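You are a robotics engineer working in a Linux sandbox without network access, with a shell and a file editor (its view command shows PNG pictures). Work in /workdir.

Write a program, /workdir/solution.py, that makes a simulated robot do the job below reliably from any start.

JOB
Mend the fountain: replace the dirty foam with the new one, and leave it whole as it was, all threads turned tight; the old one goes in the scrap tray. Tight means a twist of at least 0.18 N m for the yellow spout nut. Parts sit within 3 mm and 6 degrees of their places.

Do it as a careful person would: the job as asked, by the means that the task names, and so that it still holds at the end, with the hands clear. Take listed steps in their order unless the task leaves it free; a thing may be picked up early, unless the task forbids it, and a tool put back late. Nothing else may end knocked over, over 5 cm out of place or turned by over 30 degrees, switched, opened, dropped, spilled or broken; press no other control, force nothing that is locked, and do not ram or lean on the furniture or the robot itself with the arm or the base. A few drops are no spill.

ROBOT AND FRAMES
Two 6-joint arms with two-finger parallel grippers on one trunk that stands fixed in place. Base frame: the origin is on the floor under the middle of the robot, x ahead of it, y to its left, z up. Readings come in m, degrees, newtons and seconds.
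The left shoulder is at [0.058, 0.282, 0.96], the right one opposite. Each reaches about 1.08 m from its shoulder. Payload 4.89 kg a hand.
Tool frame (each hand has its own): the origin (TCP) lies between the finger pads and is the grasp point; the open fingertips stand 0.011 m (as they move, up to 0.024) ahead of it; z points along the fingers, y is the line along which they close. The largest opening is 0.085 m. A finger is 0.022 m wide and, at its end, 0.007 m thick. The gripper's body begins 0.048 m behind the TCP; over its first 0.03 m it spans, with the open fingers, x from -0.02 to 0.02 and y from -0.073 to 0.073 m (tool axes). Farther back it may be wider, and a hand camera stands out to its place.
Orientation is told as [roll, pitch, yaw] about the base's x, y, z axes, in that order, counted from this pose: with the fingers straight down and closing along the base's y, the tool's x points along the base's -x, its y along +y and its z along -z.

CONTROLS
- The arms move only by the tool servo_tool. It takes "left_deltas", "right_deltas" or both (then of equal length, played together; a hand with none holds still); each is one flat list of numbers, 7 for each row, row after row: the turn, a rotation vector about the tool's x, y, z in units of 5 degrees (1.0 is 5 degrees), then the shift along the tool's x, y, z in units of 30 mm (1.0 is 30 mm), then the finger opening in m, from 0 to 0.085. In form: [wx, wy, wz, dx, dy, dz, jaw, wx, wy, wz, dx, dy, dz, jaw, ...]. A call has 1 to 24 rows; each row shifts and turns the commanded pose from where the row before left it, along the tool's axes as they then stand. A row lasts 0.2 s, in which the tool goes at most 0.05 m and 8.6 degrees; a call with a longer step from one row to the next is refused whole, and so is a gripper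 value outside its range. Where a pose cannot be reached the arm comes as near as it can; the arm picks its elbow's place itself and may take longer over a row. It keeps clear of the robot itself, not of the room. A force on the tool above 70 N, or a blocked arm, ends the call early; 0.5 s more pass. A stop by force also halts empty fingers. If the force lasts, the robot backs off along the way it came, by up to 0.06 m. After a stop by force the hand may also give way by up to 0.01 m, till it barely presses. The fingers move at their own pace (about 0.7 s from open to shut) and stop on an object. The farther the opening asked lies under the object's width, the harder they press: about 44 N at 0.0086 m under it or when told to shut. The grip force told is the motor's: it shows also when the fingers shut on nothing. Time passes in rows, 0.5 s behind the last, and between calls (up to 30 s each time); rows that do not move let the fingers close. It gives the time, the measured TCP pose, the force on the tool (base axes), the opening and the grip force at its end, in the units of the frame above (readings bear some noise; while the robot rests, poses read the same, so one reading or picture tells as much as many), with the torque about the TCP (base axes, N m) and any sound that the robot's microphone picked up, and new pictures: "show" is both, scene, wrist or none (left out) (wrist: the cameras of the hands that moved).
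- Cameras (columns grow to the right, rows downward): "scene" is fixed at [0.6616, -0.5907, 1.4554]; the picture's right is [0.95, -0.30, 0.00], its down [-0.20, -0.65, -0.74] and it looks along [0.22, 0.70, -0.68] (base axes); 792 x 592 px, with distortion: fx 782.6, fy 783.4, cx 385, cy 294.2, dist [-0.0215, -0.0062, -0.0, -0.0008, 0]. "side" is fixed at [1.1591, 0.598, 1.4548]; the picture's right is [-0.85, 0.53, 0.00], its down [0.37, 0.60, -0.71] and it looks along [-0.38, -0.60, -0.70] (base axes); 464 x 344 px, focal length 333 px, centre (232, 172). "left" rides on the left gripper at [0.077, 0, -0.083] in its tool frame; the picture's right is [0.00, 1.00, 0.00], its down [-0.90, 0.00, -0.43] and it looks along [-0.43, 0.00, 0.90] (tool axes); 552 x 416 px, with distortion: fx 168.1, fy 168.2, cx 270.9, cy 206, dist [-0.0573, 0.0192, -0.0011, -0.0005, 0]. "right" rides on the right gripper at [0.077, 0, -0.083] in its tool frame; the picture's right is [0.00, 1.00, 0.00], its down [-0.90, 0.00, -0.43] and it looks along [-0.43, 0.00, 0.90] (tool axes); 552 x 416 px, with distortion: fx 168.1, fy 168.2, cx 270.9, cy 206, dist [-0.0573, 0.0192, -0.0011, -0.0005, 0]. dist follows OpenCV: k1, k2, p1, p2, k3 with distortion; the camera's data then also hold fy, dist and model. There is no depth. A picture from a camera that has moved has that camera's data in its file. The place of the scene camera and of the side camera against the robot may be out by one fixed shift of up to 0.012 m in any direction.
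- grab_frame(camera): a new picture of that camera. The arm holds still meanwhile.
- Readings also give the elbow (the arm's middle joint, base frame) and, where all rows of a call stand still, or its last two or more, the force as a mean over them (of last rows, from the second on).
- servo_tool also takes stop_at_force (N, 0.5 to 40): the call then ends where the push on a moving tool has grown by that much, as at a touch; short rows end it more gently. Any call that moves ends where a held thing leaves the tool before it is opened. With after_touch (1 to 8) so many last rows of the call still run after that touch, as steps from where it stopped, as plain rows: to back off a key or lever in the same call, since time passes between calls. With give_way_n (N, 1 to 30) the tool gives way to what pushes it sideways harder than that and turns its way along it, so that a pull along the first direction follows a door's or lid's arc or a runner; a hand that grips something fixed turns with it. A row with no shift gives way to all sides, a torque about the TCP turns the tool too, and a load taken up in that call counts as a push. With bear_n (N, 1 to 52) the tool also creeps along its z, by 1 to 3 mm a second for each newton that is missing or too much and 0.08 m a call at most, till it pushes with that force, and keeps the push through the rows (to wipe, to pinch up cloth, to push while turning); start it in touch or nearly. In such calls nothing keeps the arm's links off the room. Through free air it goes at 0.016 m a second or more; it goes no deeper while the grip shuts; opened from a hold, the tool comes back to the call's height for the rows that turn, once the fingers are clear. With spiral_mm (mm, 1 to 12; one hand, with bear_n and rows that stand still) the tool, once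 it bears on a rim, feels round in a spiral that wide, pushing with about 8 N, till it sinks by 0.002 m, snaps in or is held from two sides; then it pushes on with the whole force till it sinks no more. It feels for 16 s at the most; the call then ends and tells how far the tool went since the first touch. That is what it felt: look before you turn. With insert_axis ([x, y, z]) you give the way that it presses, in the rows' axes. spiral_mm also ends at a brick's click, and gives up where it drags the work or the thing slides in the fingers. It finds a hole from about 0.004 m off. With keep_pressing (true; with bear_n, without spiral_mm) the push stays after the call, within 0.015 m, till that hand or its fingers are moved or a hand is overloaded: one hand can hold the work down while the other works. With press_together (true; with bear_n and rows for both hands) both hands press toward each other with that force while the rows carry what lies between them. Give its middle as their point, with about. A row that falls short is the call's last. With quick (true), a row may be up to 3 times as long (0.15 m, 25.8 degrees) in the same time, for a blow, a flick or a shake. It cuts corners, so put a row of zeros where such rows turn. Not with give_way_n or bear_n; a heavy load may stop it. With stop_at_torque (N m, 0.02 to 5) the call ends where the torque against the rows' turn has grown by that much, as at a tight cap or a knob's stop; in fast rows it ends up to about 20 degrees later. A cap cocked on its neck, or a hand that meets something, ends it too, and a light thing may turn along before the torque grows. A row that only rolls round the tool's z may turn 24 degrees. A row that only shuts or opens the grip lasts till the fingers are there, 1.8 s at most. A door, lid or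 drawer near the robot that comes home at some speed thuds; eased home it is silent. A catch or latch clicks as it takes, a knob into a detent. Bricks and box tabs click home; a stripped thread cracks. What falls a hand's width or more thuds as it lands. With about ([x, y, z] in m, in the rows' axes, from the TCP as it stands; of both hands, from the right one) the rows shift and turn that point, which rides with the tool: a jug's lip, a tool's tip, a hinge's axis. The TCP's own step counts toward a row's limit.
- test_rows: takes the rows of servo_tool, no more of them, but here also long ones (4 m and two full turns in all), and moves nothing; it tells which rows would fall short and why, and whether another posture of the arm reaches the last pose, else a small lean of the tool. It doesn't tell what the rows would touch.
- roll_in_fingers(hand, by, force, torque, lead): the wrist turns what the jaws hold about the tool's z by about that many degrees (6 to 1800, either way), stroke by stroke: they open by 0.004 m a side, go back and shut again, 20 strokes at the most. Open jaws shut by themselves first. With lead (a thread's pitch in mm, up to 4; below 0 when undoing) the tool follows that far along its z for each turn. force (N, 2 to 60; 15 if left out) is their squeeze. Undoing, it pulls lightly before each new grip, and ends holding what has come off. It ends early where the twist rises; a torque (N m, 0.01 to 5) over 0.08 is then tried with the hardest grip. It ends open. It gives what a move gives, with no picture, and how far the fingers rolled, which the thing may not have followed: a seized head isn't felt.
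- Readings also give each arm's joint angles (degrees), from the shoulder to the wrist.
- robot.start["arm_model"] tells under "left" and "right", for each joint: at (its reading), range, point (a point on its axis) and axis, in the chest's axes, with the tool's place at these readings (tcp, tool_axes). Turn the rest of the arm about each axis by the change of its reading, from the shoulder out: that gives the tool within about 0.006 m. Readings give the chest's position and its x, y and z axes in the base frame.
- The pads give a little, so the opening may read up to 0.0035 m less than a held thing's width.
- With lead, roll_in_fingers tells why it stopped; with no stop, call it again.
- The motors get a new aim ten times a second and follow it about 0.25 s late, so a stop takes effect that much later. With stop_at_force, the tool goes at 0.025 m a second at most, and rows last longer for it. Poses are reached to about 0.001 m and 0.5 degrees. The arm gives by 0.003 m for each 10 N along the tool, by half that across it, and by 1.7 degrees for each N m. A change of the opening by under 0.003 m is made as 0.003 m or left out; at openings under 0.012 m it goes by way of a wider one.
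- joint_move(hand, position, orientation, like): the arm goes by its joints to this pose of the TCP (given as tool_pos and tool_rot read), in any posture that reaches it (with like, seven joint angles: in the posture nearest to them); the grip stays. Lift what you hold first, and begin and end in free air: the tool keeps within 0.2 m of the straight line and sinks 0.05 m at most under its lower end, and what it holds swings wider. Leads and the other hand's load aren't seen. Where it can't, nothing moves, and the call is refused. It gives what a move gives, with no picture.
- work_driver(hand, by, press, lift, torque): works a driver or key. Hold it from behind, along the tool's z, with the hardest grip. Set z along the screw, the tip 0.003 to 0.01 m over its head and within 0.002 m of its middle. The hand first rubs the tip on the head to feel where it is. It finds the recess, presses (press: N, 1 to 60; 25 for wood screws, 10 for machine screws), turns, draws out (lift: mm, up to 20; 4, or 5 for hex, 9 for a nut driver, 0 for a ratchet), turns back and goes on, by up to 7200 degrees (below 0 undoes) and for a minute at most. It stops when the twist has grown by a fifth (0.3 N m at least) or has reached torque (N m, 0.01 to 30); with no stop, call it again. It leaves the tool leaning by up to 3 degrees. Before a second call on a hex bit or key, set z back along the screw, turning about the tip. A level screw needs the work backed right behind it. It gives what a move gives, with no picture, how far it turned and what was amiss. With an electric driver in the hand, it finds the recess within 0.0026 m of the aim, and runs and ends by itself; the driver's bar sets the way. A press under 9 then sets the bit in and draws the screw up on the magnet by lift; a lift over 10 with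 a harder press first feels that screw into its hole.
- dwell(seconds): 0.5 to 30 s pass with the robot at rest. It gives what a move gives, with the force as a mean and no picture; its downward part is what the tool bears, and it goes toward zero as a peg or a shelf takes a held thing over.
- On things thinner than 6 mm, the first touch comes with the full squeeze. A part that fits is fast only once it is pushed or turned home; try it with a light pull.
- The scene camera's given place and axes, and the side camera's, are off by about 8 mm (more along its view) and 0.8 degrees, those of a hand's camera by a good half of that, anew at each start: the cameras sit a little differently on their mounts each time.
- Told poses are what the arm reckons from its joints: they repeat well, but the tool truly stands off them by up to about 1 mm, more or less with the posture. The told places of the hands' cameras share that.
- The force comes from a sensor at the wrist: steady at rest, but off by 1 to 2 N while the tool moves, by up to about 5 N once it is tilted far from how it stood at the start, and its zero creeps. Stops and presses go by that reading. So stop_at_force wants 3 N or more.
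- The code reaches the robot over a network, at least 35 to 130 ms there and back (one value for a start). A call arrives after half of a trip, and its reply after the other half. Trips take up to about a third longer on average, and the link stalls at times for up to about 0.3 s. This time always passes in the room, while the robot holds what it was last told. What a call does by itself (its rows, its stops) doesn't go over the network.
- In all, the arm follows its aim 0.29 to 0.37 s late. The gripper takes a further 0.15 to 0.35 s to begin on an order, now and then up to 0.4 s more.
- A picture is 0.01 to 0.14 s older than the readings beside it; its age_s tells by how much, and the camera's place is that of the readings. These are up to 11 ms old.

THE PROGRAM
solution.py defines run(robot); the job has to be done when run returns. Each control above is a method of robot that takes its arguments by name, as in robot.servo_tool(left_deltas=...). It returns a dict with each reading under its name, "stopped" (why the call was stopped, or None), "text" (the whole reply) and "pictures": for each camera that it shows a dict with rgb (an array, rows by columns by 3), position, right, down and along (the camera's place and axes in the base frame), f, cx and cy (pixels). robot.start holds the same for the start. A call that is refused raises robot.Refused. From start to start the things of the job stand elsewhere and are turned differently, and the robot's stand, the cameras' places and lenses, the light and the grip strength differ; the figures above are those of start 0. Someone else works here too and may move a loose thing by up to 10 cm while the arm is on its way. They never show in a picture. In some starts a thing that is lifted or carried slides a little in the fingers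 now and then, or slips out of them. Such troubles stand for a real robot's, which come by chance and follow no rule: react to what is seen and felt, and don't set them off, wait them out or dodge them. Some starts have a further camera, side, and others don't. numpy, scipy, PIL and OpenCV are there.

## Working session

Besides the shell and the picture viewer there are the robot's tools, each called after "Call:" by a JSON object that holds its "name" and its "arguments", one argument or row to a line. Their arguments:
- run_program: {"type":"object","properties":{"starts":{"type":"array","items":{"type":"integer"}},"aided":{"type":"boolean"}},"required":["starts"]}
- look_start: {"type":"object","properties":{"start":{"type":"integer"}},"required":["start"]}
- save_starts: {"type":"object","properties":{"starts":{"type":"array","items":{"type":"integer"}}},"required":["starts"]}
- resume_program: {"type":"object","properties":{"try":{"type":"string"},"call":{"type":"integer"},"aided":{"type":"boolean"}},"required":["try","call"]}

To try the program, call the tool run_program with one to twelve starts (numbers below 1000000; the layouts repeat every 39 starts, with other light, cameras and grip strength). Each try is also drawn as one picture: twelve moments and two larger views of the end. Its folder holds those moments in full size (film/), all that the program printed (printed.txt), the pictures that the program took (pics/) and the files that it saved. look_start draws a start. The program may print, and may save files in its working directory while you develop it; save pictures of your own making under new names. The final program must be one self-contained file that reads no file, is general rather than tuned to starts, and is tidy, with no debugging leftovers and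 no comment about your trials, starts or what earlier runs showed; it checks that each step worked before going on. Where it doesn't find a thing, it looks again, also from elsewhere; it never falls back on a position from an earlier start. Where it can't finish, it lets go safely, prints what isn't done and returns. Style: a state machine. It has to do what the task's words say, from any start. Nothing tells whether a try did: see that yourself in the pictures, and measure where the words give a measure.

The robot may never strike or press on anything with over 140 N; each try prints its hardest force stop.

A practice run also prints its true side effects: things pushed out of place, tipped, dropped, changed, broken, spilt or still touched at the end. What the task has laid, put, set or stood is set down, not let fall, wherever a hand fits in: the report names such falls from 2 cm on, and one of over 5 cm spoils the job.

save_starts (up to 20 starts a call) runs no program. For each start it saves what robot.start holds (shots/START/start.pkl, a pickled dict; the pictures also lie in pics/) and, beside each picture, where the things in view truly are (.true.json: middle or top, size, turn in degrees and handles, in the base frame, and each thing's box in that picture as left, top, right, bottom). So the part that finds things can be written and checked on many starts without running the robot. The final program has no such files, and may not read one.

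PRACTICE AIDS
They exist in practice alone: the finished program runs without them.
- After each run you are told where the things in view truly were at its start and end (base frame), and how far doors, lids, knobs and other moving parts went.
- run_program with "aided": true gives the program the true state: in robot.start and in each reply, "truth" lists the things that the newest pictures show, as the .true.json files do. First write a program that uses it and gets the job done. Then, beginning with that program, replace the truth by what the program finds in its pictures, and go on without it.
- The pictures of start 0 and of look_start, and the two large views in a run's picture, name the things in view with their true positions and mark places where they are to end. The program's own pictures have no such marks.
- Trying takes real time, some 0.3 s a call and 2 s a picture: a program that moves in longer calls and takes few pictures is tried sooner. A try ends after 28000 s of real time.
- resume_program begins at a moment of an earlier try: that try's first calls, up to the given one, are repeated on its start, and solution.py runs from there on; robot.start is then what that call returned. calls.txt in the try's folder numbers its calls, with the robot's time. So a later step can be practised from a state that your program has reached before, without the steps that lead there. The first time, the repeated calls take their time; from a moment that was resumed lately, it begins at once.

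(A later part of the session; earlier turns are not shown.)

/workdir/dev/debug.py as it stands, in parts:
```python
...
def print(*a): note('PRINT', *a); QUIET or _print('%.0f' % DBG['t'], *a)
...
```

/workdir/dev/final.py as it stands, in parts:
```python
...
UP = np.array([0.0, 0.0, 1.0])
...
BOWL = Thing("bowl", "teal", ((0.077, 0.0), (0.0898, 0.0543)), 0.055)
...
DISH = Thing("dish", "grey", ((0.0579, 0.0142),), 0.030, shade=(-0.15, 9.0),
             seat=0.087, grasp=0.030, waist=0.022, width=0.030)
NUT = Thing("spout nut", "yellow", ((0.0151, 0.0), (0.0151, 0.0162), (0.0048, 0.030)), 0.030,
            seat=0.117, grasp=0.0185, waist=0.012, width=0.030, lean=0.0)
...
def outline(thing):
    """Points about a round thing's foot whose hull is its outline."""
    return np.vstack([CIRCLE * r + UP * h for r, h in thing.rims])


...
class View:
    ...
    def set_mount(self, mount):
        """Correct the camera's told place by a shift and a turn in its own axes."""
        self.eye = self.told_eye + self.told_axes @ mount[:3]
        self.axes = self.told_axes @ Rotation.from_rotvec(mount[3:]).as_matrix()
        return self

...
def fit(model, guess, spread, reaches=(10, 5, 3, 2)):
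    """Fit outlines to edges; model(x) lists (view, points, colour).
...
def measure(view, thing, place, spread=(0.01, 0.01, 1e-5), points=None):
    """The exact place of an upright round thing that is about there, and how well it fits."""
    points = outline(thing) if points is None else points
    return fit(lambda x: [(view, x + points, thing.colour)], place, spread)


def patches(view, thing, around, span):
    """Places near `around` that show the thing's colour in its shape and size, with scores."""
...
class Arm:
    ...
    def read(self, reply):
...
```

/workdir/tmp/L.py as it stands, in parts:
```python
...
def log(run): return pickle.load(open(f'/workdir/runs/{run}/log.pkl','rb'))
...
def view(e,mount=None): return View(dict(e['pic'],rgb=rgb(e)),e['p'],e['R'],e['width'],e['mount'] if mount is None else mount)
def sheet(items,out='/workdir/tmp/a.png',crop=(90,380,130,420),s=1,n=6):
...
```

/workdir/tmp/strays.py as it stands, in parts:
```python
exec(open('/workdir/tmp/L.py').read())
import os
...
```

Call:
{"name": "run_program", "arguments": {
  "starts": [3001,3014,3027,3033,3046,3059,3062,3075,3088,3090,3103,3116]
}}

```text
start 3001: the program ran to its end; ended at 650 s after 371 calls; force stops 0; side effects: none; picture: runs/024_start3001/film.png
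truly, at the start (base frame, m): dog fountain bowl middle [0.855, 0.152, 0.806], turned -151.0 degrees; new foam middle [0.809, -0.033, 0.754], turned -121.0 degrees; white strainer cage middle [0.855, 0.152, 0.787], turned -151.0 degrees; black carbon cartridge middle [0.855, 0.152, 0.816], turned -151.0 degrees; cream drinking dish middle [0.855, 0.152, 0.842], turned -151.0 degrees; yellow spout nut middle [0.855, 0.152, 0.872], turned -151.0 degrees; dirty foam middle [0.855, 0.152, 0.784], turned -151.0 degrees; scrap tray top [0.965, -0.11, 0.744], turned -90.0 degrees
truly, at the end (base frame, m): dog fountain bowl middle [0.854, 0.152, 0.806], turned -151.0 degrees; new foam middle [0.855, 0.152, 0.784], turned -107.0 degrees; white strainer cage middle [0.854, 0.153, 0.787], turned -149.0 degrees; black carbon cartridge middle [0.855, 0.152, 0.816], turned -149.0 degrees; cream drinking dish middle [0.855, 0.152, 0.842], turned -149.0 degrees; yellow spout nut middle [0.854, 0.152, 0.872], turned -42.0 degrees; dirty foam middle [0.964, -0.112, 0.758], turned -165.0 degrees; scrap tray top [0.965, -0.11, 0.744], turned -90.0 degrees
250 lift: the dirty foam does not come up freely
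325 pick: the fingers have missed the new foam
650 The fountain is whole and tight, and the dirty foam is in the tray.

start 3014: the program ran to its end; ended at 588 s after 319 calls; force stops 0; side effects: none; picture: runs/024_start3014/film.png
truly, at the start (base frame, m): dog fountain bowl middle [0.921, 0.222, 0.806], turned -82.0 degrees; new foam middle [0.78, 0.138, 0.754], turned -6.0 degrees; white strainer cage middle [0.921, 0.222, 0.787], turned -82.0 degrees; black carbon cartridge middle [0.921, 0.222, 0.816], turned -82.0 degrees; cream drinking dish middle [0.921, 0.222, 0.842], turned -82.0 degrees; yellow spout nut middle [0.921, 0.222, 0.872], turned -82.0 degrees; dirty foam middle [0.921, 0.222, 0.784], turned -82.0 degrees; scrap tray top [0.858, 0.028, 0.744], turned -92.0 degrees; scrap tray middle [0.858, 0.028, 0.75], turned -92.0 degrees
truly, at the end (base frame, m): dog fountain bowl middle [0.921, 0.222, 0.806], turned -82.0 degrees; new foam middle [0.921, 0.222, 0.784], turned 6.0 degrees; white strainer cage middle [0.921, 0.221, 0.787], turned -81.0 degrees; black carbon cartridge middle [0.921, 0.222, 0.816], turned -81.0 degrees; cream drinking dish middle [0.921, 0.222, 0.842], turned -80.0 degrees; yellow spout nut middle [0.921, 0.222, 0.872], turned -2.0 degrees; dirty foam middle [0.857, 0.029, 0.758], turned -96.0 degrees; scrap tray top [0.858, 0.028, 0.744], turned -92.0 degrees
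588 The fountain is whole and tight, and the dirty foam is in the tray.

start 3027: the program ran to its end; ended at 657 s after 361 calls; force stops 0; side effects: none; picture: runs/024_start3027/film.png
truly, at the start (base frame, m): dog fountain bowl middle [0.852, 0.161, 0.806], turned -145.0 degrees; new foam middle [0.881, -0.004, 0.754], turned 88.0 degrees; white strainer cage middle [0.852, 0.161, 0.787], turned -145.0 degrees; black carbon cartridge middle [0.852, 0.161, 0.816], turned -145.0 degrees; cream drinking dish middle [0.852, 0.161, 0.842], turned -145.0 degrees; yellow spout nut middle [0.852, 0.161, 0.872], turned -145.0 degrees; dirty foam middle [0.852, 0.161, 0.784], turned -145.0 degrees; scrap tray top [0.965, -0.11, 0.744], turned -90.0 degrees
truly, at the end (base frame, m): dog fountain bowl middle [0.852, 0.161, 0.806], turned -145.0 degrees; new foam middle [0.853, 0.16, 0.784], turned 100.0 degrees; white strainer cage middle [0.853, 0.16, 0.787], turned -144.0 degrees; black carbon cartridge middle [0.853, 0.16, 0.816], turned -143.0 degrees; cream drinking dish middle [0.852, 0.161, 0.842], turned -143.0 degrees; yellow spout nut middle [0.852, 0.161, 0.872], turned -51.0 degrees; dirty foam middle [0.966, -0.112, 0.758], turned -166.0 degrees; scrap tray top [0.965, -0.11, 0.744], turned -90.0 degrees
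656 The fountain is whole and tight, and the dirty foam is in the tray.

start 3033: the program ran to its end; ended at 636 s after 352 calls; force stops 0; side effects: none; picture: runs/024_start3033/film.png
truly, at the start (base frame, m): dog fountain bowl middle [0.892, 0.181, 0.806], turned -124.0 degrees; new foam middle [0.676, 0.015, 0.754], turned 113.0 degrees; white strainer cage middle [0.892, 0.181, 0.787], turned -124.0 degrees; black carbon cartridge middle [0.892, 0.181, 0.816], turned -124.0 degrees; cream drinking dish middle [0.892, 0.181, 0.842], turned -124.0 degrees; yellow spout nut middle [0.892, 0.181, 0.872], turned -124.0 degrees; dirty foam middle [0.892, 0.181, 0.784], turned -124.0 degrees; scrap tray top [0.811, -0.103, 0.744], turned 88.0 degrees; scrap tray middle [0.811, -0.103, 0.75], turned 88.0 degrees
truly, at the end (base frame, m): dog fountain bowl middle [0.891, 0.183, 0.806], turned -128.0 degrees; new foam middle [0.891, 0.183, 0.784], turned 125.0 degrees; white strainer cage middle [0.891, 0.183, 0.787], turned -127.0 degrees; black carbon cartridge middle [0.891, 0.182, 0.816], turned -126.0 degrees; cream drinking dish middle [0.892, 0.183, 0.842], turned -127.0 degrees; yellow spout nut middle [0.891, 0.183, 0.872], turned -46.0 degrees; dirty foam middle [0.809, -0.103, 0.758], turned -142.0 degrees; scrap tray top [0.811, -0.103, 0.744], turned 88.0 degrees
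636 The fountain is whole and tight, and the dirty foam is in the tray.

start 3046: the program ran to its end; ended at 620 s after 350 calls; force stops 0; side effects: none; picture: runs/024_start3046/film.png
truly, at the start (base frame, m): dog fountain bowl middle [0.909, 0.203, 0.806], turned -64.0 degrees; new foam middle [0.725, 0.013, 0.754], turned -140.0 degrees; white strainer cage middle [0.909, 0.203, 0.787], turned -64.0 degrees; black carbon cartridge middle [0.909, 0.203, 0.816], turned -64.0 degrees; cream drinking dish middle [0.909, 0.203, 0.842], turned -64.0 degrees; yellow spout nut middle [0.909, 0.203, 0.872], turned -64.0 degrees; dirty foam middle [0.909, 0.203, 0.784], turned -64.0 degrees; scrap tray top [0.965, -0.11, 0.744], turned -90.0 degrees
truly, at the end (base frame, m): dog fountain bowl middle [0.909, 0.203, 0.806], turned -63.0 degrees; new foam middle [0.909, 0.203, 0.784], turned -124.0 degrees; white strainer cage middle [0.91, 0.203, 0.787], turned -64.0 degrees; black carbon cartridge middle [0.91, 0.204, 0.816], turned -64.0 degrees; cream drinking dish middle [0.91, 0.203, 0.842], turned -63.0 degrees; yellow spout nut middle [0.909, 0.203, 0.872], turned 34.0 degrees; dirty foam middle [0.964, -0.111, 0.758], turned -87.0 degrees; scrap tray top [0.965, -0.11, 0.744], turned -90.0 degrees
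620 The fountain is whole and tight, and the dirty foam is in the tray.

start 3059: the program ran to its end; ended at 615 s after 348 calls; force stops 0; side effects: none; picture: runs/024_start3059/film.png
truly, at the start (base frame, m): dog fountain bowl middle [0.878, 0.185, 0.806], turned -42.0 degrees; new foam middle [0.803, -0.01, 0.754], turned -118.0 degrees; white strainer cage middle [0.878, 0.185, 0.787], turned -42.0 degrees; black carbon cartridge middle [0.878, 0.185, 0.816], turned -42.0 degrees; cream drinking dish middle [0.878, 0.185, 0.842], turned -42.0 degrees; yellow spout nut middle [0.878, 0.185, 0.872], turned -42.0 degrees; dirty foam middle [0.878, 0.185, 0.784], turned -42.0 degrees; scrap tray top [0.763, -0.151, 0.744], turned -124.0 degrees; scrap tray middle [0.763, -0.151, 0.75], turned -124.0 degrees
truly, at the end (base frame, m): dog fountain bowl middle [0.878, 0.186, 0.806], turned -42.0 degrees; new foam middle [0.878, 0.185, 0.784], turned -104.0 degrees; white strainer cage middle [0.878, 0.186, 0.787], turned -41.0 degrees; black carbon cartridge middle [0.879, 0.186, 0.816], turned -41.0 degrees; cream drinking dish middle [0.878, 0.186, 0.842], turned -40.0 degrees; yellow spout nut middle [0.878, 0.186, 0.872], turned 93.0 degrees; dirty foam middle [0.761, -0.149, 0.758], turned -65.0 degrees; scrap tray top [0.763, -0.151, 0.744], turned -124.0 degrees
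615 The fountain is whole and tight, and the dirty foam is in the tray.

start 3062: the program ran to its end; ended at 596 s after 354 calls; force stops 0; side effects: none; picture: runs/024_start3062/film.png
truly, at the start (base frame, m): dog fountain bowl middle [0.855, 0.148, 0.806], turned -79.0 degrees; new foam middle [0.823, -0.074, 0.754], turned -72.0 degrees; white strainer cage middle [0.855, 0.148, 0.787], turned -79.0 degrees; black carbon cartridge middle [0.855, 0.148, 0.816], turned -79.0 degrees; cream drinking dish middle [0.855, 0.148, 0.842], turned -79.0 degrees; yellow spout nut middle [0.855, 0.148, 0.872], turned -79.0 degrees; dirty foam middle [0.855, 0.148, 0.784], turned -79.0 degrees; scrap tray top [0.915, -0.26, 0.744], turned -90.0 degrees
truly, at the end (base frame, m): dog fountain bowl middle [0.855, 0.147, 0.806], turned -79.0 degrees; new foam middle [0.854, 0.147, 0.784], turned -61.0 degrees; white strainer cage middle [0.854, 0.147, 0.787], turned -77.0 degrees; black carbon cartridge middle [0.855, 0.147, 0.816], turned -77.0 degrees; cream drinking dish middle [0.855, 0.148, 0.842], turned -76.0 degrees; yellow spout nut middle [0.855, 0.147, 0.872], turned 14.0 degrees; dirty foam middle [0.914, -0.259, 0.758], turned -110.0 degrees; scrap tray top [0.915, -0.26, 0.744], turned -90.0 degrees
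596 The fountain is whole and tight, and the dirty foam is in the tray.

start 3075: the program ran to its end; ended at 632 s after 341 calls; force stops 0; side effects: none; picture: runs/024_start3075/film.png
truly, at the start (base frame, m): dog fountain bowl middle [0.914, 0.221, 0.806], turned -147.0 degrees; new foam middle [0.889, 0.024, 0.754], turned -170.0 degrees; white strainer cage middle [0.914, 0.221, 0.787], turned -147.0 degrees; cream drinking dish middle [0.914, 0.221, 0.842], turned -147.0 degrees; yellow spout nut middle [0.914, 0.221, 0.872], turned -147.0 degrees; dirty foam middle [0.914, 0.221, 0.784], turned -147.0 degrees; scrap tray top [0.965, -0.11, 0.744], turned -90.0 degrees
truly, at the end (base frame, m): dog fountain bowl middle [0.913, 0.221, 0.806], turned -147.0 degrees; new foam middle [0.914, 0.222, 0.784], turned -157.0 degrees; white strainer cage middle [0.913, 0.222, 0.787], turned -145.0 degrees; black carbon cartridge middle [0.913, 0.222, 0.816], turned -146.0 degrees; cream drinking dish middle [0.914, 0.221, 0.842], turned -146.0 degrees; yellow spout nut middle [0.913, 0.221, 0.872], turned -52.0 degrees; dirty foam middle [0.963, -0.11, 0.758], turned -171.0 degrees; scrap tray top [0.965, -0.11, 0.744], turned -90.0 degrees
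259 lift: the dirty foam does not come up freely
632 The fountain is whole and tight, and the dirty foam is in the tray.

start 3088: the program ran to its end; ended at 621 s after 358 calls; force stops 0; side effects: none; picture: runs/024_start3088/film.png
truly, at the start (base frame, m): dog fountain bowl middle [0.901, 0.127, 0.806], turned -77.0 degrees; new foam middle [0.786, -0.028, 0.754], turned -132.0 degrees; white strainer cage middle [0.901, 0.127, 0.787], turned -77.0 degrees; cream drinking dish middle [0.901, 0.127, 0.842], turned -77.0 degrees; yellow spout nut middle [0.901, 0.127, 0.872], turned -77.0 degrees; dirty foam middle [0.901, 0.127, 0.784], turned -77.0 degrees; scrap tray top [0.965, -0.11, 0.744], turned -90.0 degrees
truly, at the end (base frame, m): dog fountain bowl middle [0.901, 0.126, 0.806], turned -76.0 degrees; new foam middle [0.901, 0.127, 0.784], turned -115.0 degrees; white strainer cage middle [0.901, 0.127, 0.787], turned -75.0 degrees; black carbon cartridge middle [0.901, 0.125, 0.816], turned -75.0 degrees; cream drinking dish middle [0.901, 0.127, 0.842], turned -75.0 degrees; yellow spout nut middle [0.901, 0.126, 0.872], turned 19.0 degrees; dirty foam middle [0.966, -0.109, 0.758], turned -94.0 degrees; scrap tray top [0.965, -0.11, 0.744], turned -90.0 degrees
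427 pick: the dish has been moved
434 pick: the dish has been moved
621 The fountain is whole and tight, and the dirty foam is in the tray.

start 3090: the program ran to its end; ended at 671 s after 390 calls; force stops 0; side effects: none; picture: runs/024_start3090/film.png
truly, at the start (base frame, m): dog fountain bowl middle [0.895, 0.11, 0.806], turned -131.0 degrees; new foam middle [0.751, -0.088, 0.754], turned -64.0 degrees; white strainer cage middle [0.895, 0.11, 0.787], turned -131.0 degrees; black carbon cartridge middle [0.895, 0.11, 0.816], turned -131.0 degrees; cream drinking dish middle [0.895, 0.11, 0.842], turned -131.0 degrees; yellow spout nut middle [0.895, 0.11, 0.872], turned -131.0 degrees; dirty foam middle [0.895, 0.11, 0.784], turned -131.0 degrees; scrap tray top [0.965, -0.21, 0.744], turned -90.0 degrees
truly, at the end (base frame, m): dog fountain bowl middle [0.895, 0.109, 0.806], turned -131.0 degrees; new foam middle [0.894, 0.11, 0.784], turned -42.0 degrees; white strainer cage middle [0.895, 0.109, 0.787], turned -131.0 degrees; black carbon cartridge middle [0.895, 0.109, 0.816], turned -132.0 degrees; cream drinking dish middle [0.896, 0.109, 0.842], turned -130.0 degrees; yellow spout nut middle [0.895, 0.109, 0.872], turned -45.0 degrees; dirty foam middle [0.964, -0.21, 0.758], turned -150.0 degrees; scrap tray top [0.965, -0.21, 0.744], turned -90.0 degrees
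246 pick: the left arm stopped: stopped in row 1 (left hand): the held thing left the tool; the commanded pose is now the measured one
274 pick: the left arm stopped: stopped in row 2 (left hand): the held thing left the tool; the commanded pose is now the measured one
341 lift: the right arm stopped: stopped in row 5 (right hand): the held thing left the tool; the commanded pose is now the measured one
381 mount: the left arm stopped: stopped in row 7 (left hand): the held thing left the tool; the commanded pose is now the measured one
671 The fountain is whole and tight, and the dirty foam is in the tray.

start 3103: the program ran to its end; ended at 651 s after 357 calls; force stops 0; side effects: none; picture: runs/024_start3103/film.png
truly, at the start (base frame, m): dog fountain bowl middle [0.861, 0.27, 0.806], turned -88.0 degrees; new foam middle [0.832, 0.03, 0.754], turned 179.0 degrees; white strainer cage middle [0.861, 0.27, 0.787], turned -88.0 degrees; black carbon cartridge middle [0.861, 0.27, 0.816], turned -88.0 degrees; cream drinking dish middle [0.861, 0.27, 0.842], turned -88.0 degrees; yellow spout nut middle [0.861, 0.27, 0.872], turned -88.0 degrees; dirty foam middle [0.861, 0.27, 0.784], turned -88.0 degrees; scrap tray top [0.965, -0.11, 0.744], turned -90.0 degrees
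truly, at the end (base frame, m): dog fountain bowl middle [0.861, 0.269, 0.806], turned -88.0 degrees; new foam middle [0.861, 0.27, 0.784], turned -168.0 degrees; white strainer cage middle [0.861, 0.269, 0.787], turned -89.0 degrees; black carbon cartridge middle [0.861, 0.269, 0.816], turned -86.0 degrees; cream drinking dish middle [0.861, 0.27, 0.842], turned -87.0 degrees; yellow spout nut middle [0.861, 0.269, 0.872], turned 2.0 degrees; dirty foam middle [0.966, -0.113, 0.758], turned -117.0 degrees; scrap tray top [0.965, -0.11, 0.744], turned -90.0 degrees
651 The fountain is whole and tight, and the dirty foam is in the tray.

start 3116: the program ran to its end; ended at 206 s after 75 calls; force stops 0; side effects: none; picture: runs/024_start3116/film.png
truly, at the start (base frame, m): dog fountain bowl middle [0.816, 0.212, 0.806], turned -27.0 degrees; new foam middle [0.905, -0.003, 0.754], turned 90.0 degrees; white strainer cage middle [0.816, 0.212, 0.787], turned -27.0 degrees; cream drinking dish middle [0.816, 0.212, 0.842], turned -27.0 degrees; yellow spout nut middle [0.816, 0.212, 0.872], turned -27.0 degrees; dirty foam middle [0.816, 0.212, 0.784], turned -27.0 degrees; scrap tray top [0.915, -0.16, 0.744], turned -90.0 degrees
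truly, at the end (base frame, m): dog fountain bowl middle [0.816, 0.212, 0.806], turned -27.0 degrees; new foam middle [0.905, -0.003, 0.754], turned 90.0 degrees; white strainer cage middle [0.816, 0.212, 0.787], turned -27.0 degrees; black carbon cartridge middle [0.816, 0.212, 0.816], turned -27.0 degrees; cream drinking dish middle [0.816, 0.212, 0.842], turned -27.0 degrees; yellow spout nut middle [0.816, 0.212, 0.872], turned -27.0 degrees; dirty foam middle [0.816, 0.212, 0.784], turned -27.0 degrees; scrap tray top [0.915, -0.16, 0.744], turned -90.0 degrees
16 calibrate: the bowl is not where it was
35 calibrate: the bowl is not where it was
57 calibrate: the bowl is not where it was
77 calibrate: the bowl is not where it was
97 calibrate: the bowl is not where it was
117 calibrate: the bowl is not where it was
138 calibrate: the bowl is not where it was
159 calibrate: the bowl is not where it was
180 calibrate: the bowl is not where it was
201 calibrate: the bowl is not where it was
201 Not done: the new foam is not in place; the dirty foam is not in the tray
```

```bash
cd /workdir/tmp && grep -v '  \. ' ../runs/024_start3116/trace.txt | head -24 | cut -c1-200; cat > q.py <<'EOF'
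exec(open('/workdir/tmp/L.py').read())
L=log('024_start3116'); sheet(L[:6],crop=None,n=3)
for e in L[:5]:
    v=view(e); print(e['tag'],e['cam'],e['p'],e['places'])
    red,green,blue=np.moveaxis(cv2.GaussianBlur(v.rgb,(0,0),0.7)+4,-1,0); raw=np.log(np.stack([red/green,blue/green,(red+green+blue)/3],-1)); print('balance',(raw-v.colour)[100,100])
    b=np.array([0.816,0.212,0.74]); print(patches(v,BOWL,b,0.13)); print(measure(v,BOWL,b,(0.01,0.01,0.003)))
EOF
python q.py
```

```text
   0.0 #0 STATE survey  left
   4.7 #3   look 0
   4.7 #4   look 1
   4.7 #4   locate bowl [808.0, 210.0, 740.0] 
   4.7 #4   locate new foam [905.1, -4.8, 740.0] 
   4.7 #4   locate scrap tray [915.7, -180.0, 740.0] 
   4.7 #4 STATE calibrate  left
  15.8 #7   look 2
  15.8 #7   locate bowl None 
  15.8 #7 PRINT calibrate: the bowl is not where it was
  15.8 #7 STATE take_stock  left
  15.8 #7 STATE survey  left
  24.4 #10   look 3
  24.4 #11   look 4
  24.4 #11   locate bowl [807.7, 209.7, 740.0] 
  24.4 #11   locate new foam [904.4, -5.8, 740.0] 
  24.4 #11   locate scrap tray [915.7, -180.0, 740.0] 
  24.4 #11 STATE calibrate  left
  35.4 #14   look 5
  35.4 #14   locate bowl None 
  35.4 #14 PRINT calibrate: the bowl is not where it was
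  35.4 #14 STATE take_stock  left
  35.4 #14 STATE survey  left
  44.9 #17   look 6
0 survey  left [0.78 0.2  1.08] {}
balance [-0.12 -0.22  5.  ]
[(array([0.82, 0.21, 0.74]), np.float32(0.64157593))]
(array([0.81, 0.21, 0.76]), np.float64(0.8333333333333334))
1 survey  right [ 0.78 -0.2   1.08] {}
balance [-0.1  -0.21  4.78]
[(array([0.82, 0.22, 0.74]), np.float32(0.6764664))]
(array([0.82, 0.21, 0.73]), np.float64(0.7222222222222222))
2 calibrate  left [0.8  0.22 0.92] {'bowl': array([0.81, 0.21, 0.74]), 'new foam': array([ 0.91, -0.  ,  0.74]), 'scrap tray': array([ 0.92, -0.18,  0.74])}
balance [-0.12 -0.22  4.96]
[(array([0.82, 0.21, 0.74]), np.float32(0.5194249))]
(array([0.81, 0.22, 0.76]), np.float64(1.0))
3 survey  left [0.78 0.2  1.08] {'bowl': array([0.81, 0.21, 0.74]), 'new foam': array([ 0.91, -0.  ,  0.74]), 'scrap tray': array([ 0.92, -0.18,  0.74])}
balance [-0.12 -0.22  4.85]
[(array([0.82, 0.21, 0.74]), np.float32(0.6405145))]
(array([0.81, 0.21, 0.76]), np.float64(0.8333333333333334))
4 survey  right [ 0.78 -0.2   1.08] {'bowl': array([0.81, 0.21, 0.74]), 'new foam': array([ 0.91, -0.  ,  0.74]), 'scrap tray': array([ 0.92, -0.18,  0.74])}
balance [-0.11 -0.21  4.65]
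[(array([0.82, 0.22, 0.74]), np.float32(0.67589086))]
(array([0.82, 0.21, 0.74]), np.float64(0.6555555555555556))
```

View /workdir/tmp/a.png

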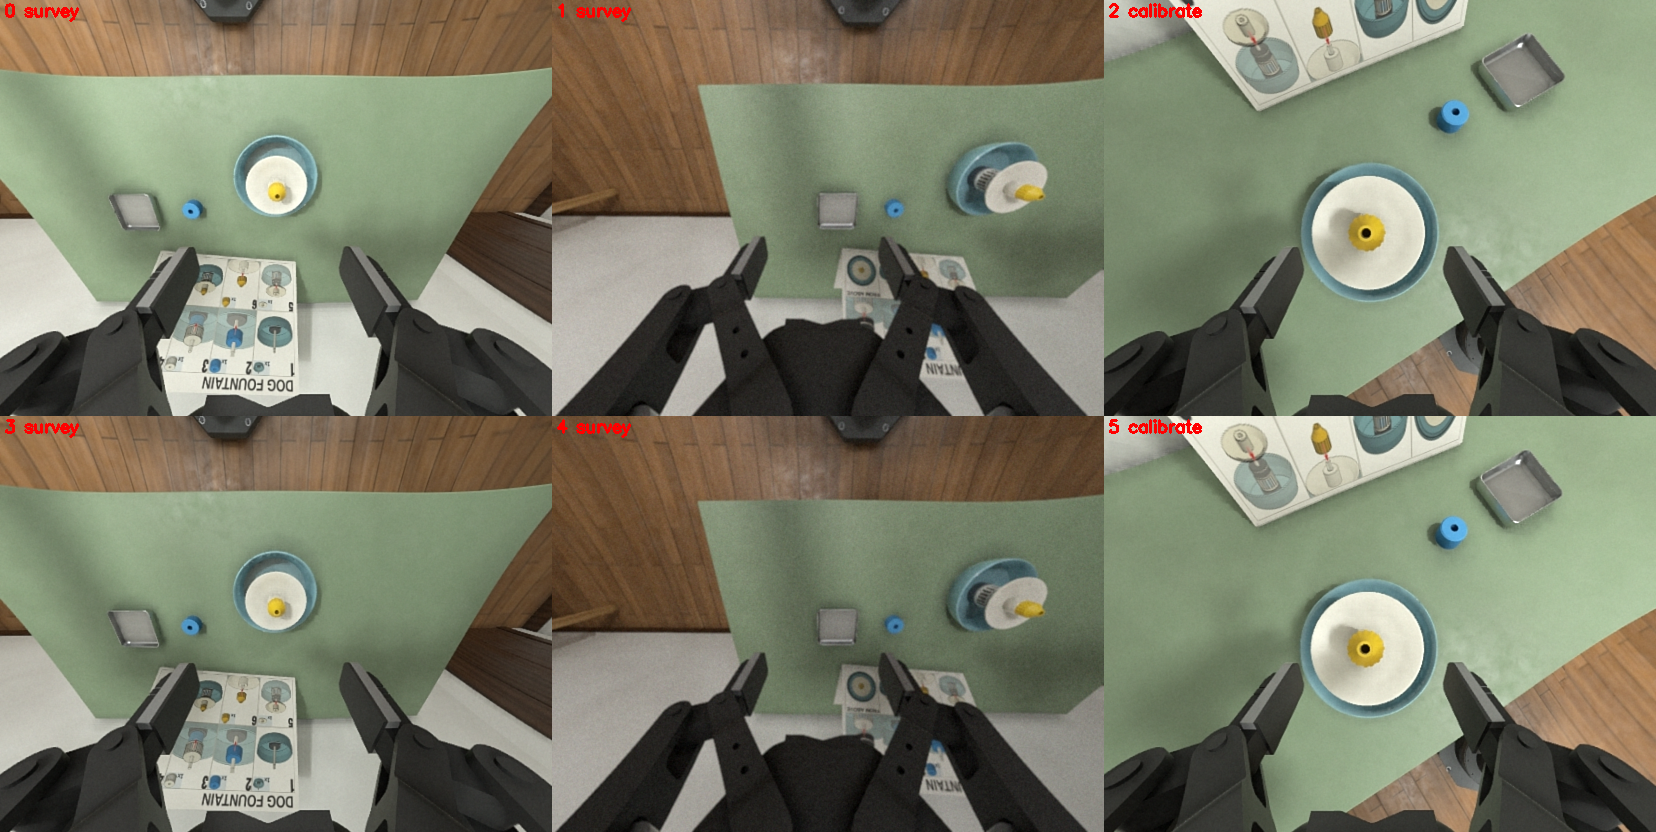

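```bash
cd /workdir/tmp && grep -h 'fountain \[' ../runs/0{16,17,19,22,24}_*/trace.txt | sed 's/.*fountain //' | python -c "
import sys,re,numpy as np
np.set_printoptions(precision=1,suppress=True,linewidth=200)
R=np.array([[float(x) for x in re.findall(r'-?[\d.]+',l)] for l in sys.stdin]); print(R.shape)
M=R[::2]; print('main std',M[:,3:9].std(0),'max',np.abs(M[:,3:9]).max(0),'match min',M[:,9].min()); print(np.sort(M[:,5]))
M=R[1::2]; print('helper std',M[:,3:9].std(0),'max',np.abs(M[:,3:9]).max(0),np.sort(M[:,9])[:8]*100)
"; cat > q.py <<'EOF'
exec(open('/workdir/tmp/L.py').read())
np.set_printoptions(precision=4)
L=log('024_start3116')
for e in L[:3]:
    p=e['pic']; print({k:v for k,v in p.items() if k not in('png',)}); print('in tool',e['R'].T@(np.array(p['position'])-e['p']))
vs=[view(e) for e in (L[0],L[2])]
shapes = [(outline(thing) + UP * thing.seat, thing.colour) for thing in (BOWL, DISH, NUT)]
b=np.array([0.816,0.212,0.74])
for sp in (0.003,0.01):
    x,m=fit(lambda x:[(v,x[:3]+pts,c) for v in [copy.copy(v).set_mount(x[3:]) for v in vs] for pts,c in shapes],[*b,0,0,0,0,0,0],[.01,.01,.001,sp,sp,sp,.007,.007,.007],reaches=(12,8,5,3,2)); print(x,m)
EOF
python q.py
```

```text
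(88, 10)
main std [2.4 2.9 5.2 5.5 5.2 5.3] max [ 5.6  9.1 15.2 14.  14.6 12.7] match min 0.69
[-9.6 -7.4 -6.  -5.9 -5.2 -5.  -4.9 -4.8 -4.8 -3.6 -3.6 -3.1 -2.  -1.5 -1.4 -1.3 -1.1 -1.  -0.1 -0.   0.   0.2  0.4  0.9  1.   1.1  1.7  3.   4.3  4.5  4.6  5.   5.1  5.3  5.5  5.8  6.1  6.7  7.1
  7.4  7.9  8.5  8.7 15.2]
helper std [2.1 1.6 4.1 4.5 5.4 3.6] max [ 5.9  4.3 10.5  9.9 15.   8.5] [69. 71. 71. 71. 71. 72. 73. 73.]
{'position': array([0.7028, 0.2002, 1.1626]), 'right': array([ 0.0013,  1.    , -0.0001]), 'down': array([ 0.9023, -0.0011,  0.431 ]), 'along': array([ 0.431 , -0.0007, -0.9023]), 'f': 168.1, 'cx': 270.9, 'cy': 206.0, 'fy': 168.2, 'dist': array([-0.0573,  0.0192, -0.0011, -0.0005,  0.    ]), 'model': 'radial', 'age_s': 0.05}
in tool [ 0.0769  0.001  -0.0831]
{'position': array([ 0.7038, -0.1994,  1.1628]), 'right': array([0.0002, 1.    , 0.0005]), 'down': array([ 0.9027, -0.0004,  0.4303]), 'along': array([ 0.4303,  0.0003, -0.9027]), 'f': 168.1, 'cx': 270.9, 'cy': 206.0, 'fy': 168.2, 'dist': array([-0.0573,  0.0192, -0.0011, -0.0005,  0.    ]), 'model': 'radial', 'age_s': 0.02}
in tool [ 0.0764  0.0005 -0.0831]
{'position': array([0.814 , 0.2064, 1.0339]), 'right': array([-0.5132, -0.8582, -0.0022]), 'down': array([-0.8524,  0.51  , -0.116 ]), 'along': array([ 0.1006, -0.0578, -0.9933]), 'f': 168.1, 'cx': 270.9, 'cy': 206.0, 'fy': 168.2, 'dist': array([-0.0573,  0.0192, -0.0011, -0.0005,  0.    ]), 'model': 'radial', 'age_s': 0.034}
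in tool [ 0.0768 -0.0002 -0.0832]
[ 0.8153  0.2124  0.7421  0.0011 -0.0017  0.0186 -0.0042  0.0043  0.0035] 0.90715667311412
[ 0.8159  0.2123  0.7402  0.001  -0.0021  0.0206 -0.0045  0.0043  0.0032] 0.9031007751937985grep: ../runs/019_*/trace.txt: No such file or directory
```

```bash
cd /workdir/runs && for s in 3001 3075; do echo == $s; grep -n -B22 -A22 'does not come up' 024_start$s/trace.txt | cut -d- -f2- | cut -c1-150 | sed 's/  */ /g'; done
```

```text
== 3001
 222.7 #120 hold cage slide [0.3, 0.1, 0.2] 
 224.5 #121 . l at [980.3, 434.6, 780.7] yaw 163.9 F [1.9, -1.7, -1.5] Tz 0.07 w 0.0547 28.9 
 226.7 #122 . l at [980.4, 434.5, 746.5] yaw 163.9 F [2.2, -0.9, -1.2] Tz 0.02 w 0.0547 28.8 
 228.8 #123 . l at [980.4, 434.6, 739.6] yaw 163.9 F [2.2, -1.1, -1.1] Tz 0.03 w 0.0547 28.7 stopped in row 6 (left hand): the force on the tool cha
 230.2 #124 . l at [980.4, 434.6, 739.6] yaw 163.9 F [2.0, -1.5, -2.0] Tz 0.06 w 0.0708 0.0 
 232.7 #125 . l at [980.5, 434.6, 894.2] yaw 163.9 F [1.7, -0.6, -1.3] Tz 0.0 w 0.0713 0.0 
 232.7 #126 look 21
 232.7 #126 locate cage [980.9, 434.9, 740.1] 
 232.7 #126 STATE pick dirty foam left
 235.7 #127 . l at [854.3, 152.5, 894.5] yaw 145.5 F [1.1, -1.4, -1.6] Tz 0.02 w 0.066 0.1 
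 237.0 #128 . l at [854.5, 151.5, 893.8] yaw 145.5 F [1.6, -0.5, -1.4] Tz -0.05 w 0.066 0.2 
 237.0 #129 look 22
 237.0 #129 locate bowl [855.1, 151.7, 740.1] 
 237.0 #129 locate dirty foam [854.2, 151.4, 770.1] 
 238.3 #130 . l at [854.5, 151.5, 893.8] yaw 145.5 F [1.5, -0.9, -1.2] Tz -0.02 w 0.066 0.2 
 239.6 #131 . l at [855.7, 152.0, 893.8] yaw 145.4 F [1.4, -1.0, -1.2] Tz -0.01 w 0.066 0.1 
 245.1 #132 . l at [856.2, 151.6, 775.1] yaw 145.4 F [1.2, -0.9, -1.1] Tz 0.0 w 0.066 0.0 
 246.1 #133 . l at [856.5, 151.3, 770.3] yaw 145.4 F [1.6, -1.1, -1.1] Tz -0.01 w 0.066 0.1 
 247.4 #134 . l at [856.5, 151.3, 770.3] yaw 145.4 F [1.8, -1.1, -1.2] Tz 0.0 w 0.0461 0.0 
 248.7 #135 . l at [855.9, 151.0, 770.6] yaw 145.4 F [1.0, -1.8, -0.7] Tz -0.08 w 0.0367 1.6 
 248.7 #135 STATE lift dirty foam left
 249.6 #136 . l at [856.0, 151.0, 778.4] yaw 145.4 F [1.7, -1.6, -2.0] Tz -0.05 w 0.0372 1.6 stopped in row 2 (left hand): the held thing left the t
189: 249.6 #136 PRINT lift: the dirty foam does not come up freely
 249.6 #136 STATE take_stock dirty foam left
 251.7 #137 . l at [855.7, 151.2, 894.0] yaw 145.4 F [1.7, -1.5, -2.2] Tz -0.03 w 0.0367 1.3 
 251.7 #138 look 23
 251.7 #138 measure dirty foam moved [-1.2, 1.0, -3.4] match 1.00
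 251.7 #138 hold dirty foam slide [-0.3, -0.1, -0.2] 
 251.7 #138 STATE park dirty foam left
 254.6 #139 . l at [769.3, -135.9, 893.9] yaw 125.5 F [1.6, -0.3, -2.0] Tz -0.08 w 0.0367 1.5 
 255.9 #140 . l at [770.2, -134.9, 894.0] yaw 125.2 F [1.1, -0.6, -1.4] Tz -0.05 w 0.0367 1.2 
 255.9 #141 look 24
 255.9 #141 measure dirty foam moved [-0.6, 1.3, -3.8] match 1.00
 255.9 #141 hold dirty foam slide [-3.5, -0.3, 2.2] 
 257.8 #142 . l at [770.6, -134.5, 780.4] yaw 125.2 F [0.9, -0.5, -0.7] Tz -0.05 w 0.0367 1.6 
 259.9 #143 . l at [770.2, -134.7, 746.3] yaw 125.2 F [1.3, -0.5, -1.6] Tz -0.07 w 0.0367 1.1 
 261.4 #144 . l at [770.1, -134.8, 740.8] yaw 125.2 F [1.2, -0.7, 0.5] Tz -0.07 w 0.0367 1.6 
 262.9 #145 . l at [770.1, -134.7, 739.4] yaw 125.2 F [1.4, -0.3, -1.6] Tz -0.09 w 0.0559 0.0 
 265.4 #146 . l at [770.4, -134.9, 894.7] yaw 125.2 F [1.3, -0.5, -1.7] Tz -0.09 w 0.0559 0.1 
 265.4 #147 look 25
 265.4 #147 locate dirty foam [770.0, -135.2, 740.1] 
 265.4 #147 STATE pick dirty foam left
 270.9 #148 . l at [453.8, 502.9, 1047.8] yaw -0.1 F [0.1, -0.1, -0.5] Tz 0.01 w 0.0559 0.1 
 275.6 #149 . r at [769.7, -135.0, 894.1] yaw -143.0 F [-1.0, -0.8, 3.6] Tz -0.08 w 0.0665 0.1 
 275.6 #150 look 26
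== 3075
 232.3 #119 measure cage moved [-0.1, 0.1, -0.8] match 0.76
 232.3 #119 hold cage slide [0.0, 0.2, 0.0] 
 234.3 #120 . l at [980.6, 509.9, 779.1] yaw 168.6 F [0.5, 0.4, -0.2] Tz -0.04 w 0.0552 33.0 
 236.5 #121 . l at [980.6, 509.9, 745.6] yaw 168.6 F [-0.2, 0.7, -0.3] Tz -0.05 w 0.0552 32.7 
 238.4 #122 . l at [980.1, 510.4, 739.3] yaw 168.6 F [0.4, -0.8, 1.0] Tz 0.06 w 0.0552 32.7 stopped in row 6 (left hand): the force on the tool chan
 240.1 #123 . l at [980.1, 510.4, 739.3] yaw 168.6 F [-0.2, -0.3, 0.4] Tz 0.02 w 0.0713 0.0 
 242.7 #124 . l at [980.1, 509.9, 893.5] yaw 168.6 F [0.4, -0.3, -0.6] Tz -0.02 w 0.0713 0.0 
 242.7 #125 look 21
 242.7 #125 locate cage [980.5, 510.4, 739.6] 
 242.7 #125 STATE pick dirty foam left
 245.7 #126 . l at [914.1, 221.4, 893.8] yaw 150.5 F [0.3, 0.3, -0.2] Tz -0.06 w 0.0665 0.1 
 245.7 #127 look 22
 245.7 #127 locate bowl [914.1, 220.9, 739.6] 
 245.7 #127 locate dirty foam [913.5, 221.2, 769.6] 
 247.1 #128 . l at [914.0, 221.5, 893.8] yaw 150.5 F [0.1, 0.1, 0.1] Tz -0.03 w 0.0665 0.2 
 248.3 #129 . l at [914.4, 220.4, 893.8] yaw 150.5 F [0.3, 0.4, -0.1] Tz -0.05 w 0.0665 0.1 
 253.9 #130 . l at [913.6, 220.2, 774.9] yaw 150.5 F [-0.1, -0.2, 0.5] Tz 0.0 w 0.0665 0.1 
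 254.9 #131 . l at [913.6, 220.3, 770.2] yaw 150.5 F [0.0, 0.1, 0.1] Tz -0.03 w 0.0665 0.1 
 256.3 #132 . l at [913.5, 220.3, 770.0] yaw 150.9 F [-0.4, 0.0, 0.3] Tz 0.02 w 0.0465 0.1 
 257.9 #133 . l at [913.7, 220.6, 770.3] yaw 150.9 F [0.2, 0.9, 1.1] Tz 0.01 w 0.0375 1.2 
 257.9 #133 STATE lift dirty foam left
 259.2 #134 . l at [913.7, 220.8, 786.1] yaw 150.9 F [0.3, -0.6, -0.2] Tz 0.02 w 0.0375 0.9 stopped in row 4 (left hand): the held thing left the to
187: 259.2 #134 PRINT lift: the dirty foam does not come up freely
 259.2 #134 STATE take_stock dirty foam left
 261.4 #135 . l at [913.6, 220.7, 893.8] yaw 150.9 F [0.6, 0.1, -0.8] Tz -0.06 w 0.0375 1.2 
 261.4 #136 look 23
 261.4 #136 measure dirty foam moved [0.9, -0.2, -4.2] match 1.00
 261.4 #136 hold dirty foam slide [-1.5, -0.2, 4.0] 
 261.4 #136 STATE park dirty foam left
 262.8 #137 . l at [914.6, 220.6, 894.2] yaw 150.9 F [0.6, 0.3, -0.6] Tz -0.06 w 0.0375 1.2 
 265.4 #138 . l at [770.6, 14.6, 893.9] yaw 134.9 F [0.6, -0.8, -0.1] Tz -0.02 w 0.0375 1.4 
 266.8 #139 . l at [769.9, 15.2, 894.0] yaw 134.9 F [0.8, -0.8, 0.5] Tz -0.02 w 0.0375 1.4 
 266.8 #140 look 24
 266.8 #140 measure dirty foam moved [-0.1, 0.3, 0.1] match 1.00
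 266.8 #140 hold dirty foam slide [-1.7, -0.3, 3.9] 
 268.8 #141 . l at [769.3, 14.6, 780.0] yaw 134.9 F [0.8, -0.3, 0.4] Tz -0.05 w 0.0375 1.2 
 270.9 #142 . l at [769.3, 14.7, 746.1] yaw 134.9 F [0.5, -0.3, 1.0] Tz -0.02 w 0.0375 0.8 
 272.5 #143 . l at [769.2, 14.7, 739.6] yaw 134.9 F [0.3, -0.4, 0.9] Tz -0.01 w 0.0375 1.5 
 273.9 #144 . l at [769.2, 14.7, 739.6] yaw 134.4 F [0.8, -0.6, 0.8] Tz -0.03 w 0.0564 0.0 
 276.6 #145 . l at [769.5, 14.7, 894.3] yaw 134.4 F [0.7, -0.3, 0.1] Tz -0.07 w 0.0564 0.0 
 276.6 #146 look 25
 276.6 #146 locate dirty foam [769.4, 14.0, 739.6] 
 276.6 #146 STATE pick dirty foam left
 281.5 #147 . l at [450.8, 500.6, 1050.3] yaw 0.0 F [-0.2, -0.2, 0.3] Tz 0.0 w 0.0564 0.1 
 286.1 #148 . r at [769.6, 14.3, 894.0] yaw -132.7 F [0.5, -0.7, -0.8] Tz 0.07 w 0.0665 0.1 
```

```bash
cd /workdir/runs && echo == 3001; grep -B22 -A14 'have missed' 024_start3001/trace.txt | cut -c1-150 | sed 's/  */ /g'; echo == 3090;  grep -B7 -A5 'PRINT.*left the tool' 024_start3090/trace.txt | cut -c1-170 | sed 's/  */ /g'
```

```text
== 3001
 293.7 #164 . r at [962.6, -109.9, 784.2] yaw -144.4 F [-1.5, -0.2, 3.7] Tz -0.13 w 0.0379 2.0 
 295.9 #165 . r at [962.8, -110.0, 749.8] yaw -144.4 F [-1.5, -0.4, 3.7] Tz -0.13 w 0.0379 2.0 
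 297.4 #166 . r at [962.5, -109.8, 744.3] yaw -144.4 F [-1.5, -0.6, 6.6] Tz -0.09 w 0.0379 2.8 
 298.9 #167 . r at [962.8, -109.9, 743.0] yaw -144.5 F [-1.3, -0.7, 3.2] Tz -0.08 w 0.0559 0.1 
 301.4 #168 . r at [962.5, -110.1, 893.7] yaw -144.5 F [-1.2, -0.8, 3.1] Tz -0.09 w 0.0559 0.0 
 301.4 #169 look 31
 301.4 #169 locate dirty foam [963.1, -110.5, 744.0] 
 301.4 #169 STATE pick new foam right
 306.3 #170 . r at [449.3, -499.0, 1049.3] yaw -0.3 F [-0.2, -0.2, -0.2] Tz -0.01 w 0.0559 0.1 
 311.2 #171 . l at [807.8, -32.7, 893.7] yaw 132.5 F [1.4, 0.0, -1.5] Tz -0.09 w 0.066 0.0 
 312.5 #172 . l at [807.9, -32.7, 894.0] yaw 132.5 F [1.7, 0.1, -2.1] Tz -0.13 w 0.066 0.1 
 312.5 #173 look 32
 312.5 #173 locate new foam [809.3, -33.4, 740.0] 
 314.4 #174 . l at [809.8, -32.7, 785.3] yaw 132.5 F [1.5, -0.4, -1.0] Tz -0.07 w 0.066 0.1 
 314.4 #175 look 33
 314.4 #175 locate new foam [809.0, -33.4, 740.0] 
 315.7 #176 . l at [808.8, -33.2, 780.3] yaw 132.5 F [0.8, -0.9, -1.4] Tz -0.01 w 0.066 0.2 
 318.3 #177 . l at [809.2, -33.0, 740.6] yaw 132.5 F [0.9, -1.1, -1.0] Tz -0.02 w 0.066 0.1 
 319.6 #178 . l at [809.2, -33.0, 740.6] yaw 132.5 F [0.8, -0.6, -0.7] Tz -0.04 w 0.0461 0.0 
 321.7 #179 . l at [809.0, -32.9, 739.5] yaw 132.5 F [0.6, -1.3, -1.5] Tz 0.02 w 0.0389 2.0 stopped in row 1 (left hand): the held thing left the to
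 323.1 #180 . l at [809.1, -32.9, 739.7] yaw 132.4 F [0.7, -1.3, -1.3] Tz 0.02 w 0.0379 1.4 stopped in row 1 (left hand): the held thing left the to
 324.9 #181 . l at [809.1, -32.9, 740.7] yaw 132.5 F [1.3, -0.8, -1.8] Tz -0.06 w 0.0379 0.4 
 324.9 #181 PRINT pick: the fingers have missed the new foam
 324.9 #181 STATE take_stock new foam left
 326.4 #182 . l at [809.1, -32.9, 740.7] yaw 132.4 F [1.3, -1.0, -1.4] Tz -0.04 w 0.0559 0.1 
 329.1 #183 . l at [809.0, -32.9, 894.7] yaw 132.5 F [1.1, 0.0, -2.2] Tz -0.09 w 0.0559 0.0 
 329.1 #183 STATE search new foam left
 330.2 #184 . l at [809.0, -32.5, 916.9] yaw 132.5 F [1.2, -0.2, -2.1] Tz -0.06 w 0.0559 0.1 
 331.4 #185 . l at [808.9, -32.7, 916.9] yaw 132.4 F [0.8, -0.6, -1.6] Tz -0.04 w 0.0847 0.1 
 332.7 #186 . l at [808.5, -32.5, 916.0] yaw 132.9 F [1.1, -0.5, -1.9] Tz -0.08 w 0.0847 0.1 
 332.7 #187 look 34
 334.5 #188 . l at [789.8, 105.9, 916.9] yaw 132.9 F [0.9, -1.3, -1.7] Tz 0.0 w 0.0847 0.0 
 335.8 #189 . l at [789.8, 105.6, 915.6] yaw 132.9 F [1.5, -1.6, -1.5] Tz -0.01 w 0.0847 0.1 
 335.8 #190 look 35
 338.2 #191 . l at [697.7, -118.2, 915.5] yaw 132.5 F [2.0, 0.1, -1.7] Tz -0.12 w 0.0847 0.1 
 339.6 #192 . l at [698.2, -119.3, 915.6] yaw 133.0 F [1.0, -1.1, -2.2] Tz -0.01 w 0.0847 0.1 
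 339.6 #193 look 36
== 3090
 234.7 #128 . l at [895.6, 109.9, 893.8] yaw 143.4 F [-2.4, -0.5, -0.4] Tz 0.13 w 0.066 0.0 
 236.0 #129 . l at [895.5, 109.9, 893.9] yaw 143.2 F [-1.9, -1.1, -0.1] Tz 0.14 w 0.066 0.0 
 241.5 #130 . l at [894.6, 109.7, 778.5] yaw 143.2 F [-2.4, -0.8, -0.3] Tz 0.18 w 0.066 0.0 
 242.6 #131 . l at [894.5, 109.6, 769.1] yaw 143.1 F [-2.6, -0.9, 0.3] Tz 0.2 w 0.066 0.0 
 243.9 #132 . l at [894.5, 109.6, 769.0] yaw 143.2 F [-2.8, -0.9, 0.2] Tz 0.22 w 0.046 0.1 
 245.7 #133 . l at [893.7, 109.5, 768.3] yaw 143.2 F [-1.2, 0.0, 0.0] Tz 0.16 w 0.038 0.1 
 246.3 #134 . l at [893.9, 109.7, 768.4] yaw 143.1 F [-1.4, 0.8, -0.6] Tz 0.15 w 0.0384 1.1 stopped in row 1 (left hand): the held thing left the tool; 
 246.3 #134 PRINT pick: the left arm stopped: stopped in row 1 (left hand): the held thing left the tool; the commanded pose is now the measured one
 246.3 #134 STATE take_stock dirty foam left
 247.5 #135 . l at [893.9, 109.6, 768.4] yaw 143.1 F [-2.3, -0.6, -0.3] Tz 0.16 w 0.0564 0.1 
 250.0 #136 . l at [893.6, 109.5, 894.0] yaw 143.1 F [-2.0, -1.0, -1.3] Tz 0.13 w 0.0564 0.0 
 250.0 #136 STATE search dirty foam left
 251.1 #137 . l at [894.0, 109.4, 916.1] yaw 143.1 F [-2.3, -1.3, -0.9] Tz 0.19 w 0.0564 0.1 
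--
 263.2 #148 . l at [894.4, 109.5, 894.3] yaw 143.6 F [-2.0, -0.5, -0.8] Tz 0.11 w 0.0664 0.0 
 264.5 #149 . l at [895.5, 110.0, 894.0] yaw 143.4 F [-1.7, -0.8, -0.7] Tz 0.12 w 0.0664 0.2 
 269.9 #150 . l at [896.2, 110.0, 777.9] yaw 143.4 F [-2.4, -0.9, -0.1] Tz 0.19 w 0.0664 0.0 
 271.0 #151 . l at [896.4, 110.2, 769.0] yaw 143.4 F [-2.1, -0.8, -0.2] Tz 0.16 w 0.0664 0.1 
 272.3 #152 . l at [896.4, 110.2, 768.9] yaw 143.3 F [-2.5, -0.6, -0.2] Tz 0.16 w 0.0464 0.2 
 273.5 #153 . l at [896.1, 109.7, 769.2] yaw 143.4 F [-3.2, -2.3, 0.7] Tz 0.16 w 0.0376 1.1 
 274.1 #154 . l at [896.1, 109.8, 769.2] yaw 143.4 F [-3.6, -2.6, 1.0] Tz 0.17 w 0.0376 1.0 stopped in row 2 (left hand): the held thing left the tool; 
 274.1 #154 PRINT pick: the left arm stopped: stopped in row 2 (left hand): the held thing left the tool; the commanded pose is now the measured one
 274.1 #154 STATE take_stock dirty foam left
 275.4 #155 . l at [896.1, 109.9, 769.2] yaw 143.4 F [-2.2, -0.8, 0.1] Tz 0.18 w 0.0568 0.0 
 277.7 #156 . l at [895.9, 109.5, 893.8] yaw 143.4 F [-2.3, -0.6, -0.8] Tz 0.14 w 0.0568 0.1 
 277.7 #156 STATE search dirty foam left
 278.7 #157 . l at [895.9, 109.5, 915.9] yaw 143.4 F [-2.1, -1.4, -0.2] Tz 0.18 w 0.0568 0.0 
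--
 332.9 #191 . r at [862.4, -89.7, 778.7] yaw -142.0 F [-1.0, 0.4, 1.2] Tz -0.03 w 0.0664 0.0 
 334.1 #192 . r at [860.8, -89.4, 778.6] yaw -141.6 F [-1.0, 0.2, 1.1] Tz -0.03 w 0.0664 0.1 
 336.6 #193 . r at [860.8, -89.4, 739.2] yaw -141.6 F [-0.7, 0.6, 1.2] Tz -0.04 w 0.0664 0.1 
 337.9 #194 . r at [860.8, -89.4, 739.1] yaw -141.1 F [-0.6, 0.1, 1.6] Tz -0.01 w 0.0464 0.1 
 339.3 #195 . r at [860.8, -89.5, 739.4] yaw -141.1 F [-0.6, 0.2, 2.1] Tz -0.03 w 0.038 1.4 
 339.3 #195 STATE lift dirty foam right
 340.7 #196 . r at [860.4, -89.3, 822.4] yaw -141.1 F [-1.2, 0.0, 0.8] Tz -0.02 w 0.0376 1.1 stopped in row 5 (right hand): the held thing left the tool;
 340.7 #196 PRINT lift: the right arm stopped: stopped in row 5 (right hand): the held thing left the tool; the commanded pose is now the measured one
 340.7 #196 STATE take_stock dirty foam right
 342.5 #197 . r at [859.9, -89.3, 893.8] yaw -141.4 F [-1.0, 0.9, 0.7] Tz -0.1 w 0.0376 0.9 
 342.5 #198 look 36
 342.5 #198 measure dirty foam moved [0.2, 0.4, 0.2] match 1.00
 342.5 #198 hold dirty foam slide [0.3, -0.2, 0.2] 
--
 376.9 #219 STATE lift new foam left
 379.4 #220 . l at [751.5, -87.7, 893.6] yaw 127.4 F [-1.8, -1.2, -1.3] Tz 0.17 w 0.0368 2.2 
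 379.4 #221 look 42
 379.4 #221 measure new foam moved [0.0, 0.1, -2.4] match 1.00
 379.4 #221 hold new foam slide [0.0, 0.5, 0.0] 
 379.4 #221 STATE mount new foam left
 381.4 #222 . l at [876.1, 82.0, 893.5] yaw 141.1 F [-1.9, -1.6, -0.5] Tz 0.2 w 0.0368 1.6 stopped in row 7 (left hand): the held thing left the tool; 
 381.4 #222 PRINT mount: the left arm stopped: stopped in row 7 (left hand): the held thing left the tool; the commanded pose is now the measured one
 381.4 #222 STATE take_stock new foam left
 381.4 #223 look 43
 381.4 #223 measure new foam moved [0.0, 1.5, -2.5] match 0.89
 381.4 #223 hold new foam slide [-0.4, -0.1, -0.3] 
 381.4 #223 STATE mount new foam left
```

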